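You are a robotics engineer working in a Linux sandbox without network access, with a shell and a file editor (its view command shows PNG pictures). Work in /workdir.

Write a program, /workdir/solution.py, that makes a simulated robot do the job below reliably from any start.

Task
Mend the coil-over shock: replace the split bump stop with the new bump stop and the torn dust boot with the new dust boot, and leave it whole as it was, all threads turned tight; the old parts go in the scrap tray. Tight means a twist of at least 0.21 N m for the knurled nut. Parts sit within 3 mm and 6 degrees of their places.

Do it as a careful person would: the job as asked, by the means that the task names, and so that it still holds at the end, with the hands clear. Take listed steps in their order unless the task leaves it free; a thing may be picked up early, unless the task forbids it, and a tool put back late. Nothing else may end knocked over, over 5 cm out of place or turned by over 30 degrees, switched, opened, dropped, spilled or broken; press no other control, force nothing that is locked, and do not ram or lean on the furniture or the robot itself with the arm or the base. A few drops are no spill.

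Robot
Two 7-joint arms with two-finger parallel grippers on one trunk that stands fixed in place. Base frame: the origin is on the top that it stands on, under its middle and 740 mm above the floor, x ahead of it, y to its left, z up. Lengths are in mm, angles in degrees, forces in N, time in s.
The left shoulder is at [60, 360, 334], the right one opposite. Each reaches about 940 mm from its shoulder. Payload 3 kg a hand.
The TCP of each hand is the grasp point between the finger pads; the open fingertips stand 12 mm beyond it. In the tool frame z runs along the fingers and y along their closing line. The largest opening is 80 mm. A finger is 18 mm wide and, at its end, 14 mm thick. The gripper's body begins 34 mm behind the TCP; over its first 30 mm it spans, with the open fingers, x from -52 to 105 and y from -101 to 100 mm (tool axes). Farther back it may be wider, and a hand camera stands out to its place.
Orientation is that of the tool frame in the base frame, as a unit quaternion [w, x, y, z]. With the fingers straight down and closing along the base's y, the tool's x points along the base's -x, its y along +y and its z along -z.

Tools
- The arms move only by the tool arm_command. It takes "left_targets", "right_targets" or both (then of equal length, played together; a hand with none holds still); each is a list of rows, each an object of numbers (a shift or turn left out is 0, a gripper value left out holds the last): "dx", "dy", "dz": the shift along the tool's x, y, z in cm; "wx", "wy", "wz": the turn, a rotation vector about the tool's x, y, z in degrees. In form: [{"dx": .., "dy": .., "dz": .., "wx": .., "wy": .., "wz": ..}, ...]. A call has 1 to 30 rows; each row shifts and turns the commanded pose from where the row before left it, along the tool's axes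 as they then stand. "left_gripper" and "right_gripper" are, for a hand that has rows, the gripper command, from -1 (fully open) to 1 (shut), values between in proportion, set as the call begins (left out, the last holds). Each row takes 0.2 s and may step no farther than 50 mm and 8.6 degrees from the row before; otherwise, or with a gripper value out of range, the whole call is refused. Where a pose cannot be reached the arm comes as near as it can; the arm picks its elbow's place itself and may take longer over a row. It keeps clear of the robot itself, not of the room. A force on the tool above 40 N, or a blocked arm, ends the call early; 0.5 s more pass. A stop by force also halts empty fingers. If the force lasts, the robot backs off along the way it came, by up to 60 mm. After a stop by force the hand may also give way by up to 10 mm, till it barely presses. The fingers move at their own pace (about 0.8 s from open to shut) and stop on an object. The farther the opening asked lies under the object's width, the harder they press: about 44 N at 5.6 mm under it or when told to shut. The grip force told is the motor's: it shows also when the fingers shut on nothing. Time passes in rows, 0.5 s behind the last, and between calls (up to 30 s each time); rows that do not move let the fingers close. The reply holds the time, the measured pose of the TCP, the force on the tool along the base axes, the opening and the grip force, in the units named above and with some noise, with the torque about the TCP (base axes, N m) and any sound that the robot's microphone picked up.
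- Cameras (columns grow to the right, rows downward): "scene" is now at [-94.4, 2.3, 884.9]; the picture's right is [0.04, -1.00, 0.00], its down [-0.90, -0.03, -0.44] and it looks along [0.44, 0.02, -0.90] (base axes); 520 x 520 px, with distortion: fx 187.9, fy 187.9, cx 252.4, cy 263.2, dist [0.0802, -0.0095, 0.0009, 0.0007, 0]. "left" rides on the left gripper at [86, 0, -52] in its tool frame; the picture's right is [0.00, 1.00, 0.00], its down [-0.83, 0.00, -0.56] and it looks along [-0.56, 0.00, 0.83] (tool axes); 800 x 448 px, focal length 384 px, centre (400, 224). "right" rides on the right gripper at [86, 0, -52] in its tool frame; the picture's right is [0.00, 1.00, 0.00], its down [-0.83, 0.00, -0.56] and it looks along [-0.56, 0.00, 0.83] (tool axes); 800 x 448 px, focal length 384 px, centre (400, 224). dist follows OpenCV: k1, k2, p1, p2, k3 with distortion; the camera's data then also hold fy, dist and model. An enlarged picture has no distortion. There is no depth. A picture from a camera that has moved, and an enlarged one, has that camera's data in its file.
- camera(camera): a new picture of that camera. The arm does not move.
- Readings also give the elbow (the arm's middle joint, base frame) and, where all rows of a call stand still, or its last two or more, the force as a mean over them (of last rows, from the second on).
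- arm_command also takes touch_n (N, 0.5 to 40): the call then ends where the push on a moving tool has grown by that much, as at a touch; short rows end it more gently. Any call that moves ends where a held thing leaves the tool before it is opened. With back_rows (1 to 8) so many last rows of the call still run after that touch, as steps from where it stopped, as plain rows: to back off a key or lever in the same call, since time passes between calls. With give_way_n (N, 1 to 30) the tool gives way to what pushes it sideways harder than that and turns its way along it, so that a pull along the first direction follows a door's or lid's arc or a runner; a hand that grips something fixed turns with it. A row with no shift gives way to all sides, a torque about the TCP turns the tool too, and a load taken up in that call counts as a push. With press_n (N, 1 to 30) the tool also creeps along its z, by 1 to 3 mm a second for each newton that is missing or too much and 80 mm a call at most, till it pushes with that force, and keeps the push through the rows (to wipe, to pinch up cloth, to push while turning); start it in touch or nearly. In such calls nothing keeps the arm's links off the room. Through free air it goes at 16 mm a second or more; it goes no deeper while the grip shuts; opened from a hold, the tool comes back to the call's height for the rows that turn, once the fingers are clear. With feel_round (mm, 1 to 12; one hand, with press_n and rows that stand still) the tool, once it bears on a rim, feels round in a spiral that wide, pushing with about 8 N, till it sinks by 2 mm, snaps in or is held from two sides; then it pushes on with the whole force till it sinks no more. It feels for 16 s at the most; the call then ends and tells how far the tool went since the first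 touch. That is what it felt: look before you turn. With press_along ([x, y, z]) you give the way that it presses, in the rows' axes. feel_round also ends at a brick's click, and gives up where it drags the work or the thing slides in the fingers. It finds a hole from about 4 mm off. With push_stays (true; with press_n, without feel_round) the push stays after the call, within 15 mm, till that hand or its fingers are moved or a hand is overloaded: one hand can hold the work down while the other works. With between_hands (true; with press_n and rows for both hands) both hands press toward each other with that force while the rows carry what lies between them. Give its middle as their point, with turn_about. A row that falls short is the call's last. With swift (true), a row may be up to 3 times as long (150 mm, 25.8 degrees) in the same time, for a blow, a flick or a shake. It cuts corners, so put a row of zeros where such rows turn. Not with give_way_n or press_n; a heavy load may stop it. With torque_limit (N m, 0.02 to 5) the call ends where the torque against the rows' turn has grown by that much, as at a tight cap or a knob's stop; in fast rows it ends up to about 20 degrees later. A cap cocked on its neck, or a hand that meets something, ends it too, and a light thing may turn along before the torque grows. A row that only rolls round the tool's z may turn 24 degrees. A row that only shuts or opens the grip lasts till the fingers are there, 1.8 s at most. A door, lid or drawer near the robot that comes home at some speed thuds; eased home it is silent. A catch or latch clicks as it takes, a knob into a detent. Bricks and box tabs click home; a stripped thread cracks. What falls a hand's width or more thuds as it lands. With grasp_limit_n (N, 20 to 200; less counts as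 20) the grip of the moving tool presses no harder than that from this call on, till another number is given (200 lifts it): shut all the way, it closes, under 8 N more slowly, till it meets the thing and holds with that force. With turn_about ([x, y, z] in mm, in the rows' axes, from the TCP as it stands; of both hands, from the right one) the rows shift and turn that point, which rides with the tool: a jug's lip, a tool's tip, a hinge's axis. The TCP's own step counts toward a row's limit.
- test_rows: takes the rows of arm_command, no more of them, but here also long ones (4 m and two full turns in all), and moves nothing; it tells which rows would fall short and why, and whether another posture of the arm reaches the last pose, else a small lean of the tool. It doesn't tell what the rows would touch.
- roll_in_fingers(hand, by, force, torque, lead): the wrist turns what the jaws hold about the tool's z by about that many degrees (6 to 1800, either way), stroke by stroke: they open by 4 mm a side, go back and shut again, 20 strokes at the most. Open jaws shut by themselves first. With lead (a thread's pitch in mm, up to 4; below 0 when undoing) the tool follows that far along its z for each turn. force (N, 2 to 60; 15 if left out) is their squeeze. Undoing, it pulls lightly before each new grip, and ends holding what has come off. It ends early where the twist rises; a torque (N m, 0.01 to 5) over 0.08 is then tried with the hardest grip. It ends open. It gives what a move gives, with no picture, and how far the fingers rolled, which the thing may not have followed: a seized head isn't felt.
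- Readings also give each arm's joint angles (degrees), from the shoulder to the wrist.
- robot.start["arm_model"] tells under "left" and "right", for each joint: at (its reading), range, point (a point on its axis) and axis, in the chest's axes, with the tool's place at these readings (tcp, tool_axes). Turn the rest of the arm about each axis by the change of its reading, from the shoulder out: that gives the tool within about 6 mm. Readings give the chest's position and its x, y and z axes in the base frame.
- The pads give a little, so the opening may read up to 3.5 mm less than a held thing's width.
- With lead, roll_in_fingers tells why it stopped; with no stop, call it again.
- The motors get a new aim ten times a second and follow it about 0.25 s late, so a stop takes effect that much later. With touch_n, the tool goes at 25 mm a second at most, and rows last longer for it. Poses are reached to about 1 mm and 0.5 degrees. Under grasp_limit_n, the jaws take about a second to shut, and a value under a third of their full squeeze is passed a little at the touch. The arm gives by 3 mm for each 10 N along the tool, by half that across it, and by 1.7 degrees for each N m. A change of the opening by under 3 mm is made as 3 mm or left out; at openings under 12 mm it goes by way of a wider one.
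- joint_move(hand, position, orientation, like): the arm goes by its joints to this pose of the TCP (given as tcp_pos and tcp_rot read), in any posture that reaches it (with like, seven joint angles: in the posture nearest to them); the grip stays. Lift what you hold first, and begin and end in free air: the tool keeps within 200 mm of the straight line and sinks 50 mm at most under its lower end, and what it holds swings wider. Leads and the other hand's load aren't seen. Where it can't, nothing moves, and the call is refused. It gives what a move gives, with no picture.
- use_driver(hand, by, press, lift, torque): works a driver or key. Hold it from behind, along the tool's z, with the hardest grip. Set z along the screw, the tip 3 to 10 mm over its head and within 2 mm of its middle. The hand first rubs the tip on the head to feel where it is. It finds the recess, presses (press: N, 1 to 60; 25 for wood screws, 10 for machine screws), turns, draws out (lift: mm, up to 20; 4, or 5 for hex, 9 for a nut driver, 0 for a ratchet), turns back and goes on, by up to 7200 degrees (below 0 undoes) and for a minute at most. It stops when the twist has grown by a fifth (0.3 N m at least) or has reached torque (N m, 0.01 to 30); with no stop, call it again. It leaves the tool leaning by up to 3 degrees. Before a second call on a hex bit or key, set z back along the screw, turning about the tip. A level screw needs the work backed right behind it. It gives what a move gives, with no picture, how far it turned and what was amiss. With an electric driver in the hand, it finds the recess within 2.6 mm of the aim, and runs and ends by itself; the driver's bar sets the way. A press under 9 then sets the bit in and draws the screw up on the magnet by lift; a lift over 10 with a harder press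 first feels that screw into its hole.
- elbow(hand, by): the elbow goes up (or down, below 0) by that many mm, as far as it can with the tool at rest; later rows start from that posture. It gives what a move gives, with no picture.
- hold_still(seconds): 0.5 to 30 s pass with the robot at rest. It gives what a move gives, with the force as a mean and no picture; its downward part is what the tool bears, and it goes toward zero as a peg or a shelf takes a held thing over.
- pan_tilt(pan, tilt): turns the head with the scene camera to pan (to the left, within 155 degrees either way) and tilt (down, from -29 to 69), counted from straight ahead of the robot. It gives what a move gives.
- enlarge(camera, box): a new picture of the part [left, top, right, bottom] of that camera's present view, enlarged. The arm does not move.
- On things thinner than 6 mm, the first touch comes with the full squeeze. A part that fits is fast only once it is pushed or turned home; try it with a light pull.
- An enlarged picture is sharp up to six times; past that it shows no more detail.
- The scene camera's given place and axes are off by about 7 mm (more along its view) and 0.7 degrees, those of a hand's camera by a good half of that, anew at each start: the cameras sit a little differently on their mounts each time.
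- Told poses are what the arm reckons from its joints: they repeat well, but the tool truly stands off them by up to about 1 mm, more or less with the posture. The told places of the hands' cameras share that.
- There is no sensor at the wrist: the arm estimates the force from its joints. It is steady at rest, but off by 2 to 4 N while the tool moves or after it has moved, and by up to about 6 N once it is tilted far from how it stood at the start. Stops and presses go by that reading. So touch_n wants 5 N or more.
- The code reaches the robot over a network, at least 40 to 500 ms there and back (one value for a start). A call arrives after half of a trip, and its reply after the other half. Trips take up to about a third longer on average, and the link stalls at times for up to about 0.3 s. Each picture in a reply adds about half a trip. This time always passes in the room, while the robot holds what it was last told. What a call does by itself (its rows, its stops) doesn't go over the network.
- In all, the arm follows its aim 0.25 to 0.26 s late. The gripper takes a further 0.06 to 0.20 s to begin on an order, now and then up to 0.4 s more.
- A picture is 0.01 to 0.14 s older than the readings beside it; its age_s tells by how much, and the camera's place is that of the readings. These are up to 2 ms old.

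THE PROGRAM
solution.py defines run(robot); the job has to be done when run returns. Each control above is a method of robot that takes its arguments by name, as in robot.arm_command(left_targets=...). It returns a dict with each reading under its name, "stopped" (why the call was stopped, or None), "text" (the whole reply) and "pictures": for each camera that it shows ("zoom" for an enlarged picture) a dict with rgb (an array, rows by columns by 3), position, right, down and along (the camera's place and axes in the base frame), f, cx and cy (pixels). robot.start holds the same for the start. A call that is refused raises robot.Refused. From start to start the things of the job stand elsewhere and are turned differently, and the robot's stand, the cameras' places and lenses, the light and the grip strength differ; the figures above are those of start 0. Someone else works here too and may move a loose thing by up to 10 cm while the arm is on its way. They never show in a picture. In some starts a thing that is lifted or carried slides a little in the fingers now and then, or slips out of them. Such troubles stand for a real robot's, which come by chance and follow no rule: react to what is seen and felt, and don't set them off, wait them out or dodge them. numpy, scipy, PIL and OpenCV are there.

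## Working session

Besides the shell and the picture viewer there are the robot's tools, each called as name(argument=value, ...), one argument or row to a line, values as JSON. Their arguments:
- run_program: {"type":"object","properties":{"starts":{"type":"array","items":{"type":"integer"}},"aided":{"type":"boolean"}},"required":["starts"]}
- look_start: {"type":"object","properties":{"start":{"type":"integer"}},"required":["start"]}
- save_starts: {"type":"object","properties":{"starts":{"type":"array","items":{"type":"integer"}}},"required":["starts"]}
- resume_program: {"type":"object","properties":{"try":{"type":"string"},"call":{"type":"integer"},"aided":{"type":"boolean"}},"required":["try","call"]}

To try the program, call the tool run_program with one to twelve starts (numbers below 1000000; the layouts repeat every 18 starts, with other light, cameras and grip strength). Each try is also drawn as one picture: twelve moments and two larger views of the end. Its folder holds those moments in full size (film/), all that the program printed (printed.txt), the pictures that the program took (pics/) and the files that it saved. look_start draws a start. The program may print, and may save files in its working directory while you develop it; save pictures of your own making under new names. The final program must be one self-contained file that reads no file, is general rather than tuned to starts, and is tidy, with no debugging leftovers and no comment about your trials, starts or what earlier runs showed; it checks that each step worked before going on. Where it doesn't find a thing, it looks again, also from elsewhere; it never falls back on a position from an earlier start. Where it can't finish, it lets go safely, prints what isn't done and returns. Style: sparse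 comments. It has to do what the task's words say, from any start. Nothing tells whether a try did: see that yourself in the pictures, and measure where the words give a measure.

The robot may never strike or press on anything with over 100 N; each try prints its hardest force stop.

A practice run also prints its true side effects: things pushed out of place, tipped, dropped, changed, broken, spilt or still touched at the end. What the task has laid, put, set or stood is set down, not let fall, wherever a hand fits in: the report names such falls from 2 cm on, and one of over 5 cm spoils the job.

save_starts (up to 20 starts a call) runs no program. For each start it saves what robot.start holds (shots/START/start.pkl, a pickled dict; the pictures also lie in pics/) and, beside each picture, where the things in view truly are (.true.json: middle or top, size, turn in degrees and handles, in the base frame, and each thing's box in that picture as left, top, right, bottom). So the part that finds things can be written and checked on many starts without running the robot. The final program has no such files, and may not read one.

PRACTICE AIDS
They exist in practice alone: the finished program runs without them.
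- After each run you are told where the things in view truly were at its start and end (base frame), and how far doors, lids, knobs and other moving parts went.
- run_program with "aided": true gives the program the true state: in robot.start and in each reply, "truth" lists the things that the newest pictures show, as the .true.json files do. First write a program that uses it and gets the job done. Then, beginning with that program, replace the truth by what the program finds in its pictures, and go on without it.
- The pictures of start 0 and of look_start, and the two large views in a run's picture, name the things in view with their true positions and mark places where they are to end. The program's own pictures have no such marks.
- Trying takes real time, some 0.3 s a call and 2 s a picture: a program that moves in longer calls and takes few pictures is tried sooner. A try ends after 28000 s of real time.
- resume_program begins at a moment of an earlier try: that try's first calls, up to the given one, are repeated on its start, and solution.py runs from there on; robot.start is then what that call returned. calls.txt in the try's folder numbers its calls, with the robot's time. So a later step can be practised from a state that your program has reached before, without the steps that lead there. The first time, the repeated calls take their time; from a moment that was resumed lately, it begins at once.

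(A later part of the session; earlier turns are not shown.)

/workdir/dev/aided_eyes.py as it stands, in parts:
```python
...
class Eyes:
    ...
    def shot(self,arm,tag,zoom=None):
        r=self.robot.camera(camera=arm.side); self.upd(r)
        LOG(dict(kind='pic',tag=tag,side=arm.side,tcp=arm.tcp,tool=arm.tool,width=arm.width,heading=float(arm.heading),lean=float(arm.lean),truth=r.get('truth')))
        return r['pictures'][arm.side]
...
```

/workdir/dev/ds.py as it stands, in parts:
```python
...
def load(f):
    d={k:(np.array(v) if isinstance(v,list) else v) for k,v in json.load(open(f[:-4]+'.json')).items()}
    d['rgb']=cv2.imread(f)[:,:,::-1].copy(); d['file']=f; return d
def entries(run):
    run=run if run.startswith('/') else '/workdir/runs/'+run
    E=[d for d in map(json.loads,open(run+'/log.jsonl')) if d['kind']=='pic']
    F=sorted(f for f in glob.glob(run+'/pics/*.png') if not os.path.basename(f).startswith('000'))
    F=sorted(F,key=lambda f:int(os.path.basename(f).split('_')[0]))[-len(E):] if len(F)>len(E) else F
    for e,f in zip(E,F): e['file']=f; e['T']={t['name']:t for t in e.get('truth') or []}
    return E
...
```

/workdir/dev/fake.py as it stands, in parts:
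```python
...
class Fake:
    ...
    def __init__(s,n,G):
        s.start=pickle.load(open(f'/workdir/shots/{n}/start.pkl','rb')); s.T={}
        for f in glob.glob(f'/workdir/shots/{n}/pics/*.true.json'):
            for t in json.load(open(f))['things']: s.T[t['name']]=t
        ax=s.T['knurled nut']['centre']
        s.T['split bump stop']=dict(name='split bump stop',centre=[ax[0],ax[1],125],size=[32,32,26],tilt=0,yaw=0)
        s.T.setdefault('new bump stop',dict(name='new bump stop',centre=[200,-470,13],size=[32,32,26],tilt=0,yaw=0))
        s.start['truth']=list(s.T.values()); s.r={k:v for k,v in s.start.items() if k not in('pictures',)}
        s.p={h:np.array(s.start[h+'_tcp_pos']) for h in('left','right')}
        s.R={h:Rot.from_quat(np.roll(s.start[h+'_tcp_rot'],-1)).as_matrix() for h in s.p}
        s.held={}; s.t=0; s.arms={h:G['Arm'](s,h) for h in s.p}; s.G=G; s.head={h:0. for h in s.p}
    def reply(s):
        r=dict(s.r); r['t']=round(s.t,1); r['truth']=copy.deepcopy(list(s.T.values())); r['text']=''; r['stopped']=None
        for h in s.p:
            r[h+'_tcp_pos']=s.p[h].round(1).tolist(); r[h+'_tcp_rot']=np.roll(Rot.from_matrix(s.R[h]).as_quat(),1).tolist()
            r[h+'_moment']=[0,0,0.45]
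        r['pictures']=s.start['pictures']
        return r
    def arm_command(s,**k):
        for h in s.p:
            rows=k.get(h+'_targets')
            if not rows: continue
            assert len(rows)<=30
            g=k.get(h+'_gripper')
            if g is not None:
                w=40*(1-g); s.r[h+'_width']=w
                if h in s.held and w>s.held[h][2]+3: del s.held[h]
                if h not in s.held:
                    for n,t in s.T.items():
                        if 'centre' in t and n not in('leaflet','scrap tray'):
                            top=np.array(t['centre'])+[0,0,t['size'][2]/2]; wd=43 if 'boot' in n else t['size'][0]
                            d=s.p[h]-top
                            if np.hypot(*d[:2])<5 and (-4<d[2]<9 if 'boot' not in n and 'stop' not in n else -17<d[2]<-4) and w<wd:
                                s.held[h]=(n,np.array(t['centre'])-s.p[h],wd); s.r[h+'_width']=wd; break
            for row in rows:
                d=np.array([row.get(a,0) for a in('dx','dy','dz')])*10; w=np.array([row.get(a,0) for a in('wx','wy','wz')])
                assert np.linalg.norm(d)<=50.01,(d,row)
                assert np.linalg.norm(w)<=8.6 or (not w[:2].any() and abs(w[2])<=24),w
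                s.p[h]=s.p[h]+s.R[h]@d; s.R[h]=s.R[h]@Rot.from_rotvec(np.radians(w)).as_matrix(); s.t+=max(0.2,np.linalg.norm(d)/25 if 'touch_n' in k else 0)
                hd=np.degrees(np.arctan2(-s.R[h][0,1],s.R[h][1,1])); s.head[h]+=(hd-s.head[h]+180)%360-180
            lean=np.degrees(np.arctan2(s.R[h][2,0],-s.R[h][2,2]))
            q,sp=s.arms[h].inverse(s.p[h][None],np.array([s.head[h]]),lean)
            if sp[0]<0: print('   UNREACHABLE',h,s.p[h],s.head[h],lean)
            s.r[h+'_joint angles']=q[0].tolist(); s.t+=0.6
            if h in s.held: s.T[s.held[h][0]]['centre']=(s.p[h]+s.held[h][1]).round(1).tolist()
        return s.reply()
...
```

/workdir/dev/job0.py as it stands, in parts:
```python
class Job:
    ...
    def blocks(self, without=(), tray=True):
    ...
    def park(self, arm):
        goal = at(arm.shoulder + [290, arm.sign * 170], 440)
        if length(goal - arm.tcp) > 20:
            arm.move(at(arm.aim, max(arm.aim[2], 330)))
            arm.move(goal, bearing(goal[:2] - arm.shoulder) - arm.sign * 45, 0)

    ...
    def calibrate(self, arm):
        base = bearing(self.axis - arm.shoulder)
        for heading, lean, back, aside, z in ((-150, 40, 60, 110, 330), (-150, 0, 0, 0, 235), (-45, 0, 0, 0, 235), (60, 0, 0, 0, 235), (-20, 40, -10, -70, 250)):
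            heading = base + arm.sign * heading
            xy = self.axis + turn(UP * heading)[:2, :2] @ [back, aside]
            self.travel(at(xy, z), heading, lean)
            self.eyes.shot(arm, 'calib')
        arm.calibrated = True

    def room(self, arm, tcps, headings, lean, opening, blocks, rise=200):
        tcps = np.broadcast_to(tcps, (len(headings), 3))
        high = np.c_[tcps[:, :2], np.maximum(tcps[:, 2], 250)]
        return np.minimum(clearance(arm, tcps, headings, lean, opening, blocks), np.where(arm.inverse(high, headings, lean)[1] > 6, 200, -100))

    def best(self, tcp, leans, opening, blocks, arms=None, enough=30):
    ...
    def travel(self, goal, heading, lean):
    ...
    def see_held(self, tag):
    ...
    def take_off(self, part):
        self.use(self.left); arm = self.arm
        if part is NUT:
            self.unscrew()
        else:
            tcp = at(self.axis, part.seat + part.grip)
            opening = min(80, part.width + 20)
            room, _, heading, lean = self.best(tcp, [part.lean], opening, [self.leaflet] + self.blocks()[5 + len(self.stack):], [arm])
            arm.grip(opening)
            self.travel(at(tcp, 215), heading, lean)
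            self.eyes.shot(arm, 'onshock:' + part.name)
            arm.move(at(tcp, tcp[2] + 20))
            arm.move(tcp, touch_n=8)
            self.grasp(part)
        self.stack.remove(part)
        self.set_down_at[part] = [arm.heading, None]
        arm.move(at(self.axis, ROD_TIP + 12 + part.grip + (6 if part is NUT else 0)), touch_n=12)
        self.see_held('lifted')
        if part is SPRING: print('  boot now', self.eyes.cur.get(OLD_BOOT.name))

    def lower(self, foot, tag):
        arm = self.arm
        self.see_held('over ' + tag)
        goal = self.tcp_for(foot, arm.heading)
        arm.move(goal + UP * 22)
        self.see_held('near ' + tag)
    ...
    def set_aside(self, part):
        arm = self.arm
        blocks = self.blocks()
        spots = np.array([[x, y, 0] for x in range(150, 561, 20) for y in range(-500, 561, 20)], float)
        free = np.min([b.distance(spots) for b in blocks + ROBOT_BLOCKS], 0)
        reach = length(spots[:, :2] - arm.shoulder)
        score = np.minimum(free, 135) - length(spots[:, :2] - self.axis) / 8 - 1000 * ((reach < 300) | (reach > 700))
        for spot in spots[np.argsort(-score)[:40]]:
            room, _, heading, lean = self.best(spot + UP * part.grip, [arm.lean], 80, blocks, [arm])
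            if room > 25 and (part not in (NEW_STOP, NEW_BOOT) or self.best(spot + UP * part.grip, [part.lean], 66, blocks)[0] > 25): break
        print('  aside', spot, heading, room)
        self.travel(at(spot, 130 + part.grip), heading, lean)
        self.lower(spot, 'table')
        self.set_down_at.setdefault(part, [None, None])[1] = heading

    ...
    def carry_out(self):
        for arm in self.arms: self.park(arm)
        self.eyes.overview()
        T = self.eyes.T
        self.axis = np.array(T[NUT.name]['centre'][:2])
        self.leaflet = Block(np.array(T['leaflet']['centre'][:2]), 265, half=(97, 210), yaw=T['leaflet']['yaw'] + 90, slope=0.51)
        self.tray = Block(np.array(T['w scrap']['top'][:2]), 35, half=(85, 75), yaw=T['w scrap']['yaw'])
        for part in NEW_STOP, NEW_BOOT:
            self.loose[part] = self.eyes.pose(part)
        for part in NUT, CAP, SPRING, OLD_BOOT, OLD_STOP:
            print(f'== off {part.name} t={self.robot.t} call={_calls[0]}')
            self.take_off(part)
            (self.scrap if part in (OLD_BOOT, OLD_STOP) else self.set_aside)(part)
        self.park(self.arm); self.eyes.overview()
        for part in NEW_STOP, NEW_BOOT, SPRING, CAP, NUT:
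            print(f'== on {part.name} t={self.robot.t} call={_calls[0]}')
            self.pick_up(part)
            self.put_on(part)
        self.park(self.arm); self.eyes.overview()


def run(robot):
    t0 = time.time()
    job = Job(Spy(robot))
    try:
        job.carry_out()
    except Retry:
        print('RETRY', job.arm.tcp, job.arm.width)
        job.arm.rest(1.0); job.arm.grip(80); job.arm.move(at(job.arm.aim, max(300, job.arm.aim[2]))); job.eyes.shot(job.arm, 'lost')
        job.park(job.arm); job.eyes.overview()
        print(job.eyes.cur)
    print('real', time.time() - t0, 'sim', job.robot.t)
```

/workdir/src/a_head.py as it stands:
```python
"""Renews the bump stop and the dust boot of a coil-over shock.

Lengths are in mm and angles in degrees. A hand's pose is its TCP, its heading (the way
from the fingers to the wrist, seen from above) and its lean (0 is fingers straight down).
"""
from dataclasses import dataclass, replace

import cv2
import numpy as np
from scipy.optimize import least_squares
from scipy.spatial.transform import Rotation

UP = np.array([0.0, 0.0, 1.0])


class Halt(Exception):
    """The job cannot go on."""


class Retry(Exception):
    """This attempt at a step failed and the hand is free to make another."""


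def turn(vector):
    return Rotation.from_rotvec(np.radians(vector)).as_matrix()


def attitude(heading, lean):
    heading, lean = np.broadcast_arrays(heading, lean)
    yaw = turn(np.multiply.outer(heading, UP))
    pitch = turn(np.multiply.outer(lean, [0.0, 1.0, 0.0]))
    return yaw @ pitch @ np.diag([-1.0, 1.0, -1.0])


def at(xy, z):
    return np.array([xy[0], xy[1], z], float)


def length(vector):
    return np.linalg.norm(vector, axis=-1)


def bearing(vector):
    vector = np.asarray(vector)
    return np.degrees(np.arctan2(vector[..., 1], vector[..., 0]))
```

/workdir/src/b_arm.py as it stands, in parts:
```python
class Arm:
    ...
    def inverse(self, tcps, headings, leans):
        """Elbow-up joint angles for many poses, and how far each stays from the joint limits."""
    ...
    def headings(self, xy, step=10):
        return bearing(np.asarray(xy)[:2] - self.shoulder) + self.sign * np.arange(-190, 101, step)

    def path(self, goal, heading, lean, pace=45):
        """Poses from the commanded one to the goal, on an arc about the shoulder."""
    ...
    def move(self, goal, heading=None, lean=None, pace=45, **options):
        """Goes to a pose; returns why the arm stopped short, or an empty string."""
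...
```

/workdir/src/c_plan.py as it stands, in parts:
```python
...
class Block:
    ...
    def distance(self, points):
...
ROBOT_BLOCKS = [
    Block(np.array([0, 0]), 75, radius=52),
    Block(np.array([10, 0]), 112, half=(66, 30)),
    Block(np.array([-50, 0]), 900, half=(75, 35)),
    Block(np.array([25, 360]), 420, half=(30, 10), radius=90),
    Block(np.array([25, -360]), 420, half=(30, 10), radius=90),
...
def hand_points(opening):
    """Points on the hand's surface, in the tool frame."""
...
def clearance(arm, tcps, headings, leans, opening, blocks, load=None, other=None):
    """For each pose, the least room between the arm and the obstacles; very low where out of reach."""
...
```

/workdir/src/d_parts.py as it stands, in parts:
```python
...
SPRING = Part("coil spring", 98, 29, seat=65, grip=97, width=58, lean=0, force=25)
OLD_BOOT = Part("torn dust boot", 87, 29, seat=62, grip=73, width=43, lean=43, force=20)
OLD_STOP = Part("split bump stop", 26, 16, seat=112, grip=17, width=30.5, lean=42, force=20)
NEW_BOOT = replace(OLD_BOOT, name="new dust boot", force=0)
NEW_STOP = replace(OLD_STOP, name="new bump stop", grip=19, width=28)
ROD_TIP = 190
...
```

View /tmp/m2.png

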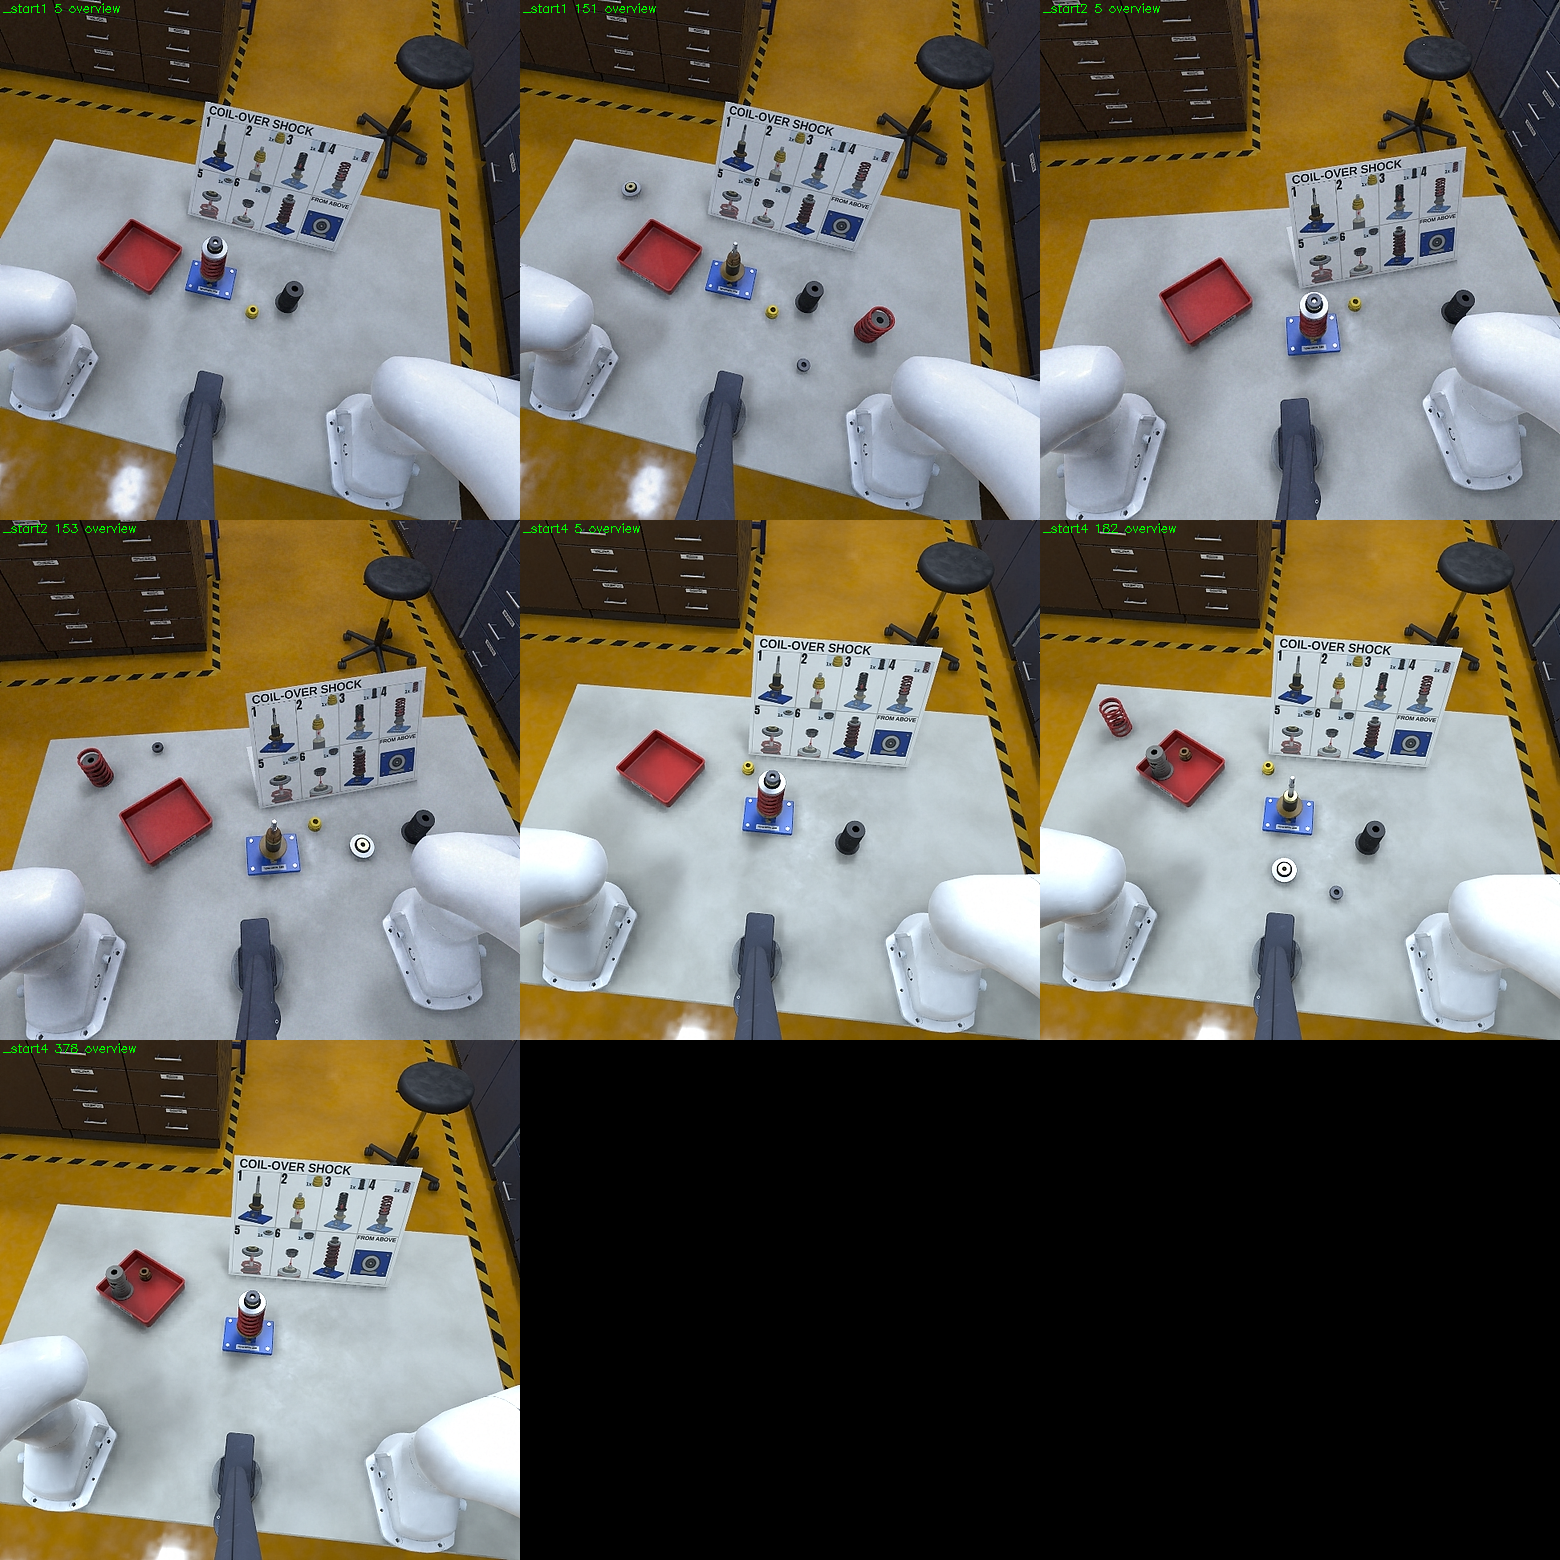

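View /tmp/m.png

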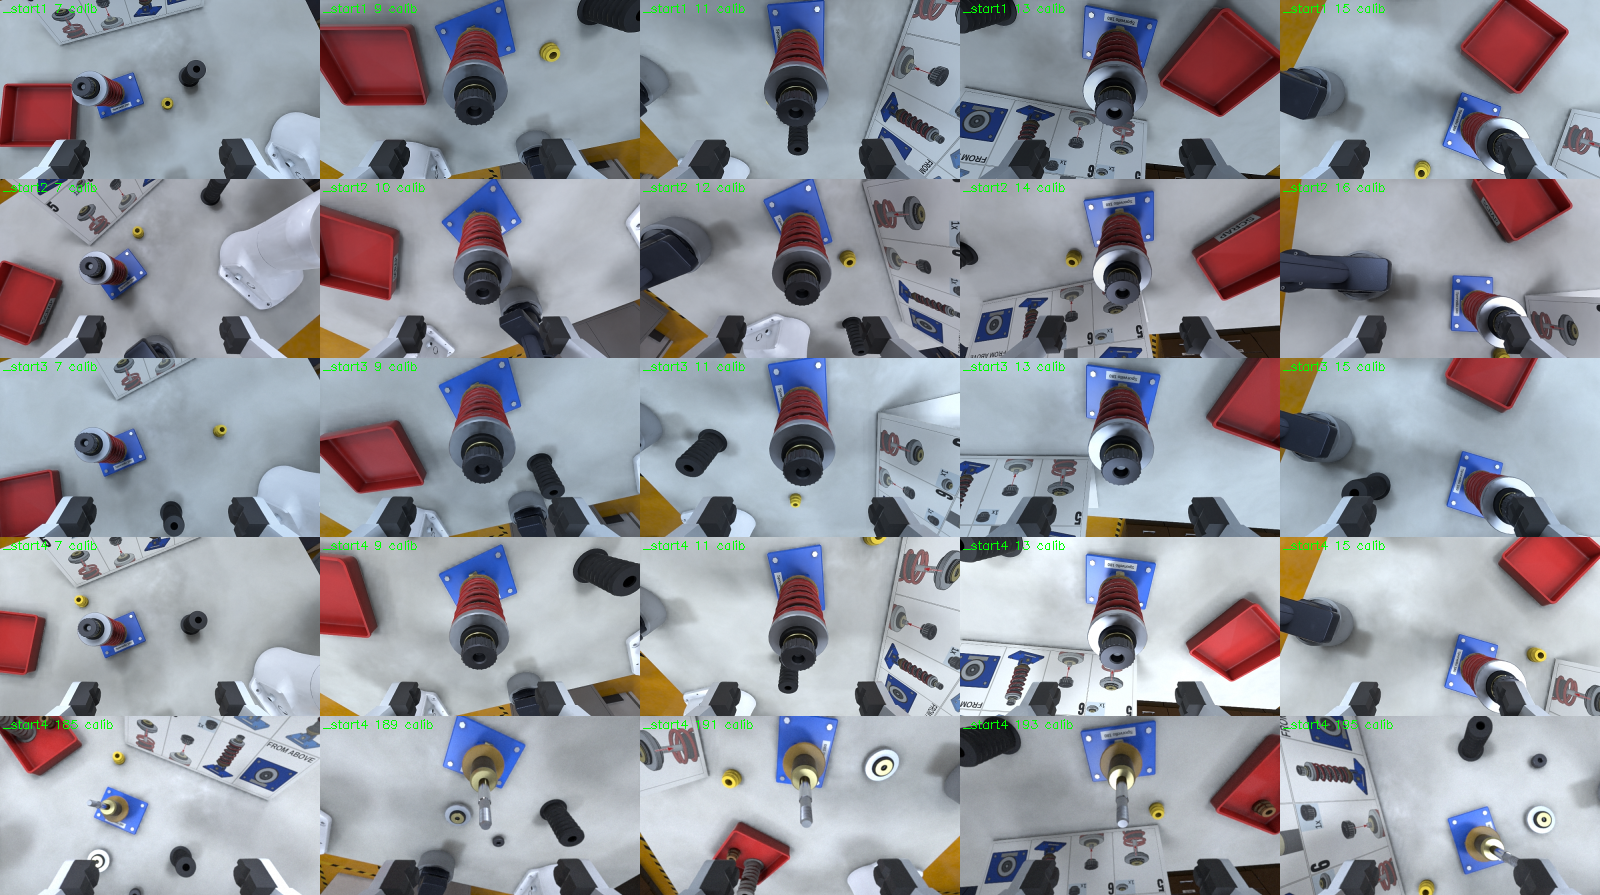

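```bash
cd /workdir; python3 - <<'E'
import sys; sys.path.insert(0,'dev')
from ds import *; from v0 import onz
for r,pts in (('023_start1',[(54,139),(440,210)]),('023_start2',[(50,219),(461,193)]),('023_start4',[(57,164),(468,196)])):
    e=entries(r)[0]; p=load(e['file']); print(r,e['T']['knurled nut']['centre'],onz(p,np.zeros(6),np.array(pts),0).round(0).tolist(),p['f'])
s=open('dev/job0.py').read()
s=s.replace("(-20, 40, -10, -70, 250)","(-20, 40, -45, -70, 270)")
s=s.replace("""        arm.move(at(self.axis, ROD_TIP + 12 + part.grip + (6""","""        if part is SPRING:
            arm.move(tcp + UP * 7, touch_n=12)
            for dx, dy in ((2, 0), (-2, 0), (0, 2), (0, -2), (0, 0)):
                arm.move(tcp + [dx, dy, 7])
            arm.move(tcp + UP * 45, touch_n=12)
            self.see_held('half')
        arm.move(at(self.axis, ROD_TIP + 12 + part.grip + (6""")
old=s[s.index("        spots = np.array([[x, y, 0]"):s.index("        for spot in spots[np.argsort")]
s=s.replace(old,"""        spots = np.array([[x, y, 0] for x in range(150, int(self.axis[0]) + 221, 15) for y in range(int(self.axis[1]) - 400, int(self.axis[1]) + 400, 15)], float)
        free = np.min([b.distance(spots) for b in blocks + ROBOT_BLOCKS], 0) - part.radius
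        for other, pose in self.loose.items():
            if other in (OLD_BOOT, OLD_STOP): continue
            tcp = pose.foot + UP * other.grip
            _, who, heading, lean = self.best(tcp, [other.lean], 66, self.blocks(without=[other]))
            points = tcp + hand_points(66) @ attitude(heading, lean).T
            points = points[points[:, 2] < part.height + 20]
            if len(points): free = np.minimum(free, length(spots[:, None, :2] - points[:, :2]).min(1) - part.radius + 50)
        reach = length(spots[:, :2] - arm.shoulder)
        score = np.minimum(free, 80) - length(spots[:, :2] - self.axis) / 12 - 1000 * ((reach < 300) | (reach > 700))
""")
s=s.replace("np.argsort(-score)[:40]","np.argsort(-score)[:200:2]")
s=s.replace("""        T = self.eyes.T
""","""        T = self.eyes.T
        if NEW_STOP.name not in T or NEW_BOOT.name not in T:
            for arm in self.arms:
                self.arm = arm; arm.move(at([330, arm.sign * -60 - 200 * (arm.sign < 0)], 420), 0 if arm.sign > 0 else -90, 30); self.eyes.shot(arm, 'search'); self.park(arm)
            self.arm = self.left; self.eyes.cur = T
""")
s=s.replace("def run(robot):\n","def run(robot):\n    np.set_printoptions(suppress=True, precision=1)\n")
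open('dev/job0.py','w').write(s)
E
cat src/a_head.py src/b_arm.py src/c_plan.py src/d_parts.py dev/harness.py dev/aided_eyes.py dev/job0.py > solution.py; python3 dev/fake.py /workdir/solution.py 5 6 7 8 9 10 11 12 13 14 15 16 2>&1 | grep  "###\|aside\|pick\|scrap \|UNRE\|PATH\|SHORT\|Err\|real\|line" | grep -v "w scrap" | cut -c1-110
```

```text
023_start1 [330.0, 50.0, 188.0] [[714.0, 663.0, 0.0], [708.0, -541.0, 0.0]] 372.5
023_start2 [230.0, -50.0, 188.0] [[608.0, 547.0, 0.0], [606.0, -650.0, 0.0]] 389.3
023_start4 [330.0, 0.0, 188.0] [[711.0, 596.0, 0.0], [699.0, -599.0, 0.0]] 398.3
######### 5
NO PATH -4.878275703492633 [ 171.1 -111.9  330. ] -211.76597000755228 40
  aside [ 165. -180.    0.] 11.015754347031333 26.038671426544425
  aside [450. 105.   0.] -3.161492210193728 32.948877491717745
  aside [420. 270.   0.] -4.017523028315216 25.453048209485985
real 2.463705539703369 sim 166.9
######### 6
  aside [180.   5.   0.] -141.3137131119538 33.97790738246323
  aside [495.  65.   0.] -119.14648956234512 31.772163160228274
  aside [ 195. -145.    0.] -120.0255239953114 54.156537090130335
  scrap [273.7 303.4   4. ] -39.84233223110048 43 28.221984268954802
  scrap [240.2 217.    4. ] -83.43462811912615 30 9.042939940024233
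  pick new bump stop left -116.46386615099564 42 11.050681799086494
  pick new dust boot left -23.90279827890184 43 56.14363055232687
   UNREACHABLE left [ 303.  -270.   284.5] -23.9027982789018 43.00000000000019
  pick coil spring left -120.0255239953114 0 54.40766845230743
  pick spring top cap left -119.14648956234512 0 31.772163160228274
  pick knurled nut left -141.3137131119538 0 33.97790738246323
real 5.681233644485474 sim 431.9
######### 7
  aside [180.   5.   0.] -141.33778410693714 33.94996868227372
  aside [ 195. -130.    0.] -144.60744367157287 40.280724710670846
  aside [540. 125.   0.] -111.09031462161796 30.17875613453137
  scrap [452.5 343.7   4. ] -87.37247663063096 43 28.59753088284028
  scrap [491.  285.4   4. ] -49.828841580791355 30 9.042939940024226
  pick new bump stop left -204.4619827140121 42 28.24091043154226
  pick new dust boot left -201.04687972367998 43 63.657941428825836
  pick coil spring left -111.09031462161796 0 32.869087717577656
  pick spring top cap left -144.60744367157287 0 40.280724710670846
  pick knurled nut left -141.33778410693714 0 33.94996868227372
real 6.155222177505493 sim 432.5
######### 8
  aside [180.   5.   0.] -141.33308572577977 33.996938543429735
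  aside [ 195. -130.    0.] -144.6025612927833 40.28180734729649
  aside [540. 230.   0.] -125.17630750171287 33.815996655673445
  scrap [344.5 353.8   4. ] -61.28185773089263 43 28.677987016009972
  scrap [402.1 314.1   4. ] -27.67377934885664 30 9.042939940024226
  pick new bump stop left -145.84911052222833 42 31.805270964806454
  pick new dust boot left -148.0251495690709 43 52.03563265010702
  pick coil spring left -125.17630750171287 0 33.815996655673445
  pick spring top cap left -144.6025612927833 0 40.28180734729649
  pick knurled nut left -141.33308572577977 0 33.996938543429735
real 5.810422420501709 sim 433.5
######### 9
  aside [180. -95.   0.] 19.76277608865668 30.749932458489482
  aside [480.  -5.   0.] 19.001049339591376 30.633369960962177
  aside [ 225. -245.    0.] -104.75369640204694 31.492539144370667
  scrap [246.8 253.9   4. ] -44.60758423454034 43 27.96288124261855
  scrap [309.3 222.6   4. ] -18.873992297345097 30 9.042939940024226
  pick new bump stop right 17.746875082288685 0 28.571203076093084
   UNREACHABLE right [ 298.3 -221.2  330. ] 193.9296806288578 39.99999999999999
  aside [195.  40.   0.] 51.36332142131346 31.586989817239353
  pick new bump stop left -67.14153621969817 42 27.087042669246124
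real 5.66176962852478 sim 275.9
######### 10
  aside [180.   5.   0.] -141.3137131119538 33.99648917556658
  aside [480.  95.   0.] -142.2535741154644 51.20636056516664
  aside [ 150. -130.    0.] -144.58305703672448 28.498072793227266
  scrap [262.7 287.4   4. ] -14.727397664620444 43 28.873086328567464
  scrap [278.5 196.    4. ] -51.89021353601234 30 9.042939940024233
  pick new bump stop left -216.15873660934017 42 31.955761408795965
  pick new dust boot left -142.53602530712413 43 30.18100571263753
  pick coil spring left -144.58305703672448 0 28.498072793227266
  pick spring top cap left -142.2535741154644 0 51.20636056516664
  pick knurled nut left -141.3137131119538 0 33.99648917556658
real 5.272517919540405 sim 435.5
######### 11
  aside [240. -45.   0.] -1.0545731056337644 32.89758013721936
  aside [540. 225.   0.] -45.72281250732472 31.100085955909538
  aside [ 195. -195.    0.] -86.34080903592191 36.46327584194087
  scrap [317.2 334.    4. ] -55.78771924294038 43 28.548945725729876
  scrap [380.7 304.9   4. ] -14.76603159103701 30 9.042939940024233
  pick new bump stop left -20.566036143399863 0 17.21792087526204
  aside [525. 375.   0.] -18.164304180456572 42.32115858419044
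  pick new bump stop left -33.164304180456575 42 32.42961918756048
real 5.790225505828857 sim 242.0
######### 12
  aside [ 390. -150.    0.] 27.90011961829859 31.743972936259457
  aside [ 165. -120.    0.] -212.66340412106217 36.18298572509922
  aside [ 300. -285.    0.] -214.5930201199392 73.78494944540734
  scrap [367.  445.9   4. ] -59.39201671152243 43 28.82565393115746
  scrap [426.5 409.2   4. ] -22.37082296491929 30 9.042939940024226
  pick new bump stop left -12.209420457174716 42 31.128789507078373
  pick new dust boot left -14.676291593401132 43 47.65784868601973
  pick coil spring left -214.5930201199392 0 58.783861894239806
  pick spring top cap left -212.66340412106217 0 42.4545729019291
  pick knurled nut left 27.90011961829859 0 74.31411422720453
real 4.678759813308716 sim 441.5
######### 13
  aside [ 300. -110.    0.] 37.05059700708611 39.193875242045564
  aside [495. 115.   0.] 55.61098853367966 31.969904610091387
  aside [165. -95.   0.] 22.9946167919165 37.74108705451303
  scrap [272. 294.   4.] 12.707550600122314 43 27.817124041626634
  scrap [339. 274.   4.] -7.131586070371156 30 9.042939940024233
  pick new bump stop left -124.37597344604619 42 20.4466488783213
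  pick new dust boot left -147.1909114084204 43 26.463121827946566
  pick coil spring left 22.9946167919165 0 33.82871692062963
  pick spring top cap left 55.61098853367966 0 31.969904610091387
  pick knurled nut left 37.05059700708611 0 39.193875242045564
real 5.668987035751343 sim 421.7
######### 14
  aside [360. -75.   0.] 44.58613377430355 25.456803560866682
  aside [ 330. -195.    0.] 5.93823495122399 30.411058515775842
  aside [525. 435.   0.] 4.150337382522187 62.03686870580185
  scrap [401.8 336.8   4. ] 6.098218259883794 43 28.836066058917854
  scrap [444.2 281.2   4. ] -41.599936322016575 30 9.042939940024226
  pick new bump stop right 153.0463586743201 42 17.169436715747864
NO PATH -3.7228586360776106 [222.  42. 225.] 153.0463586743201 42
  pick new dust boot left -14.25475565627444 43 70.57656256459215
  pick coil spring left 4.150337382522187 0 62.02807558298775
  pick spring top cap left 5.93823495122399 0 41.79234883218837
  pick knurled nut right 13.521158932173549 0 38.610621063821654
real 6.010660886764526 sim 465.8
######### 15
NO PATH 0.2059936743117703 [174.7 -67.9 330. ] -208.58202372785743 40
NO PATH 14.339270171609542 [280.   0. 235.] -208.58202372785743 0
  aside [375. 140.   0.] 0.060522301514517096 31.044913473827762
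  aside [ 330. -220.    0.] -0.045329823285769066 56.73253142451456
  aside [495. 185.   0.] 3.080572041831207 51.69761021418107
  scrap [182.5 245.1   4. ] -38.196554229785235 43 12.67601256659691
  scrap [232.2 196.    4. ] -33.61535865444138 30 9.042939940024233
  pick new bump stop left -78.29283379725223 42 30.46341026509862
  pick new dust boot left 51.177944754544534 43 21.593859083088503
  pick coil spring left 3.080572041831207 0 61.210738153175896
  pick spring top cap left -0.045329823285769066 0 61.20192889783175
  pick knurled nut left 0.060522301514517096 0 31.582296652110838
real 5.839382171630859 sim 427.1
######### 16
NO PATH -5.811406016503383 [ 166.2 -202.4  330. ] -216.66057400848698 40
NO PATH 2.522145361312994 [ 280. -150.  235.] -216.66057400848698 0
  aside [345.   5.   0.] 23.760020256405433 34.69683942617892
  aside [465. -40.   0.] 50.355781439990565 32.61446709926892
  aside [420. 110.   0.] 35.21888881320453 49.82088233399651
  scrap [138.1 176.8   4. ] -61.89195046319176 43 23.629804076619905
  scrap [207.1 165.1   4. ] -2.9595344836112787 30 9.042939940024233
  pick new bump stop right -33.16264462796882 42 20.633964931307105
NO PATH -100.0 [ 247.6 -271.   330. ] 193.6411456411888 40
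   UNREACHABLE right [ 247.6 -271.   330. ] 193.6411456411888 40.00000000000001
NO PATH 13.671137314399914 [ 280. -150.  235.] 193.6411456411888 0
  pick new dust boot left -166.22689918447907 0 26.725413567157034
  aside [ 255. -310.    0.] -163.76705069107754 42.37068295363818
  pick new dust boot left -18.767050691077543 43 44.906470399946826
NO PATH -100.0 [ 255. -310.  225.] -18.767050691077543 43
   UNREACHABLE left [ 255. -310.  330.] -18.767050691077543 43.00000000000005
   UNREACHABLE left [ 255. -310.  291.] -18.767050691077543 43.000000000000206
  pick coil spring left 35.21888881320453 0 49.81262837116748
  pick spring top cap left 50.355781439990565 0 32.61446709926892
  pick knurled nut left 23.760020256405433 0 34.69683942617892
real 7.771254777908325 sim 484.9
```

```bash
cd /workdir; python3 - <<'E'
s=open('dev/job0.py').read()
old=s[s.index("        base = bearing(self.axis - arm.shoulder)"):s.index("            self.eyes.shot(arm, 'calib')")]
s=s.replace(old,"""        headings = arm.headings(self.axis)
        for wish, lean, back, aside, z in ((22, 40, 10, 110, 310), (25, 0, 0, 0, 235), (14, 0, 0, 0, 235), (3, 0, 0, 0, 235), (10, 40, -45, -70, 270)):
            tcps = at(self.axis, z) + turn(np.outer(headings, UP)) @ [back, aside, 0]
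            room = clearance(arm, tcps, headings, lean, 80, self.blocks())
            i = np.argmax(np.minimum(room, 30) - np.abs(np.arange(len(room)) - wish))
            self.travel(tcps[i], headings[i], lean)
""")
s=s.replace("np.maximum(tcps[:, 2], 250)]","np.maximum(tcps[:, 2], 300)]")
s=s.replace("np.where(arm.inverse(high, headings, lean)[1] > 6, 200, -100))","clearance(arm, high, headings, lean, opening, []))")
open('dev/job0.py','w').write(s)
s=open('dev/fake.py').read()
s=s.replace("                if h in s.held and w>s.held[h][2]+3: del s.held[h]","                if h in s.held and w>s.held[h][2]+3:\n                    t=s.T[s.held[h][0]]; del s.held[h]\n                    if t['centre'][2]-t['size'][2]/2<0: t['centre'][2]=t['size'][2]/2")
s=s.replace("    def reply(s):","        s.T.setdefault('torn dust boot',dict(name='torn dust boot',centre=[ax[0],ax[1],106],size=[58,58,87],tilt=0,yaw=0))\n    def reply(s):")
open('dev/fake.py','w').write(s)
E
cat src/a_head.py src/b_arm.py src/c_plan.py src/d_parts.py dev/harness.py dev/aided_eyes.py dev/job0.py > solution.py; python3 dev/fake.py /workdir/solution.py 2 5 6 7 8 9 10 11 12 13 14 15 16 17 2>&1 | grep  "###\|pick new\|UNRE\|PATH\|SHORT\|Err\|real\|line" | grep -v "w scrap" | cut -c1-110
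```

```text
######### 2
  pick new bump stop left -115.68448843700759 42 17.501894665671273
  pick new dust boot left 14.718876699446838 43 40.04676616244139
real 6.122994422912598 sim 438.7
######### 5
  pick new bump stop left -12.600222968347751 42 9.343348340376693
  pick new dust boot left -31.58711384112364 43 30.769892603420704
real 5.7587714195251465 sim 431.1
######### 6
  pick new bump stop left -116.46386615099564 42 11.050681799086494
  pick new dust boot left -18.90279827890184 43 63.990755525795834
real 5.719136476516724 sim 427.9
######### 7
  pick new bump stop left -204.4619827140121 42 28.24091043154226
  pick new dust boot left -201.04687972367998 43 63.657941428825836
real 5.584305763244629 sim 428.3
######### 8
  pick new bump stop left -145.84911052222833 42 31.805270964806454
  pick new dust boot left -148.0251495690709 43 52.03563265010702
real 5.517964124679565 sim 429.3
######### 9
  pick new bump stop right 17.746875082288685 0 28.571203076093084
  pick new bump stop left -67.14153621969817 42 27.087042669246124
  pick new dust boot right 13.88335956057056 43 52.67003237768961
real 7.044451713562012 sim 484.5
######### 10
  pick new bump stop left -216.15873660934017 42 31.955761408795965
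  pick new dust boot left -142.53602530712413 43 30.18100571263753
real 6.462953329086304 sim 431.1
######### 11
  pick new bump stop left -20.566036143399863 0 17.21792087526204
  pick new bump stop left -33.164304180456575 42 32.42961918756048
  pick new dust boot left -31.97050977579842 43 68.89505339263516
real 7.608395576477051 sim 446.0
######### 12
  pick new bump stop left -12.209420457174716 42 31.128789507078373
  pick new dust boot left -14.676291593401132 43 47.65784868601973
real 5.955875396728516 sim 439.7
######### 13
  pick new bump stop left -124.37597344604619 42 20.4466488783213
  pick new dust boot left -147.1909114084204 43 26.463121827946566
real 6.305467367172241 sim 417.3
######### 14
  pick new bump stop right 133.0463586743201 42 13.16666693437265
  pick new dust boot left -14.25475565627444 43 70.57656256459215
real 6.762597322463989 sim 461.6
######### 15
  pick new bump stop left -78.29283379725223 42 30.46341026509862
  pick new dust boot left 51.177944754544534 43 21.593859083088503
real 6.035099506378174 sim 421.7
######### 16
  pick new bump stop right -33.16264462796882 42 20.633964931307105
  pick new dust boot left -166.22689918447907 0 26.725413567157034
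  pick new dust boot left -13.767050691077543 43 48.662361387881546
NO PATH -100.0 [ 255. -310.  225.] -13.767050691077543 43
   UNREACHABLE left [ 255. -310.  330.] -13.767050691077543 43.00000000000004
real 6.355954885482788 sim 480.3
######### 17
  pick new bump stop left -158.26202330299841 42 28.69040391924078
  pick new dust boot right 104.02017709547665 43 23.432923379850205
real 5.86524772644043 sim 449.6
```

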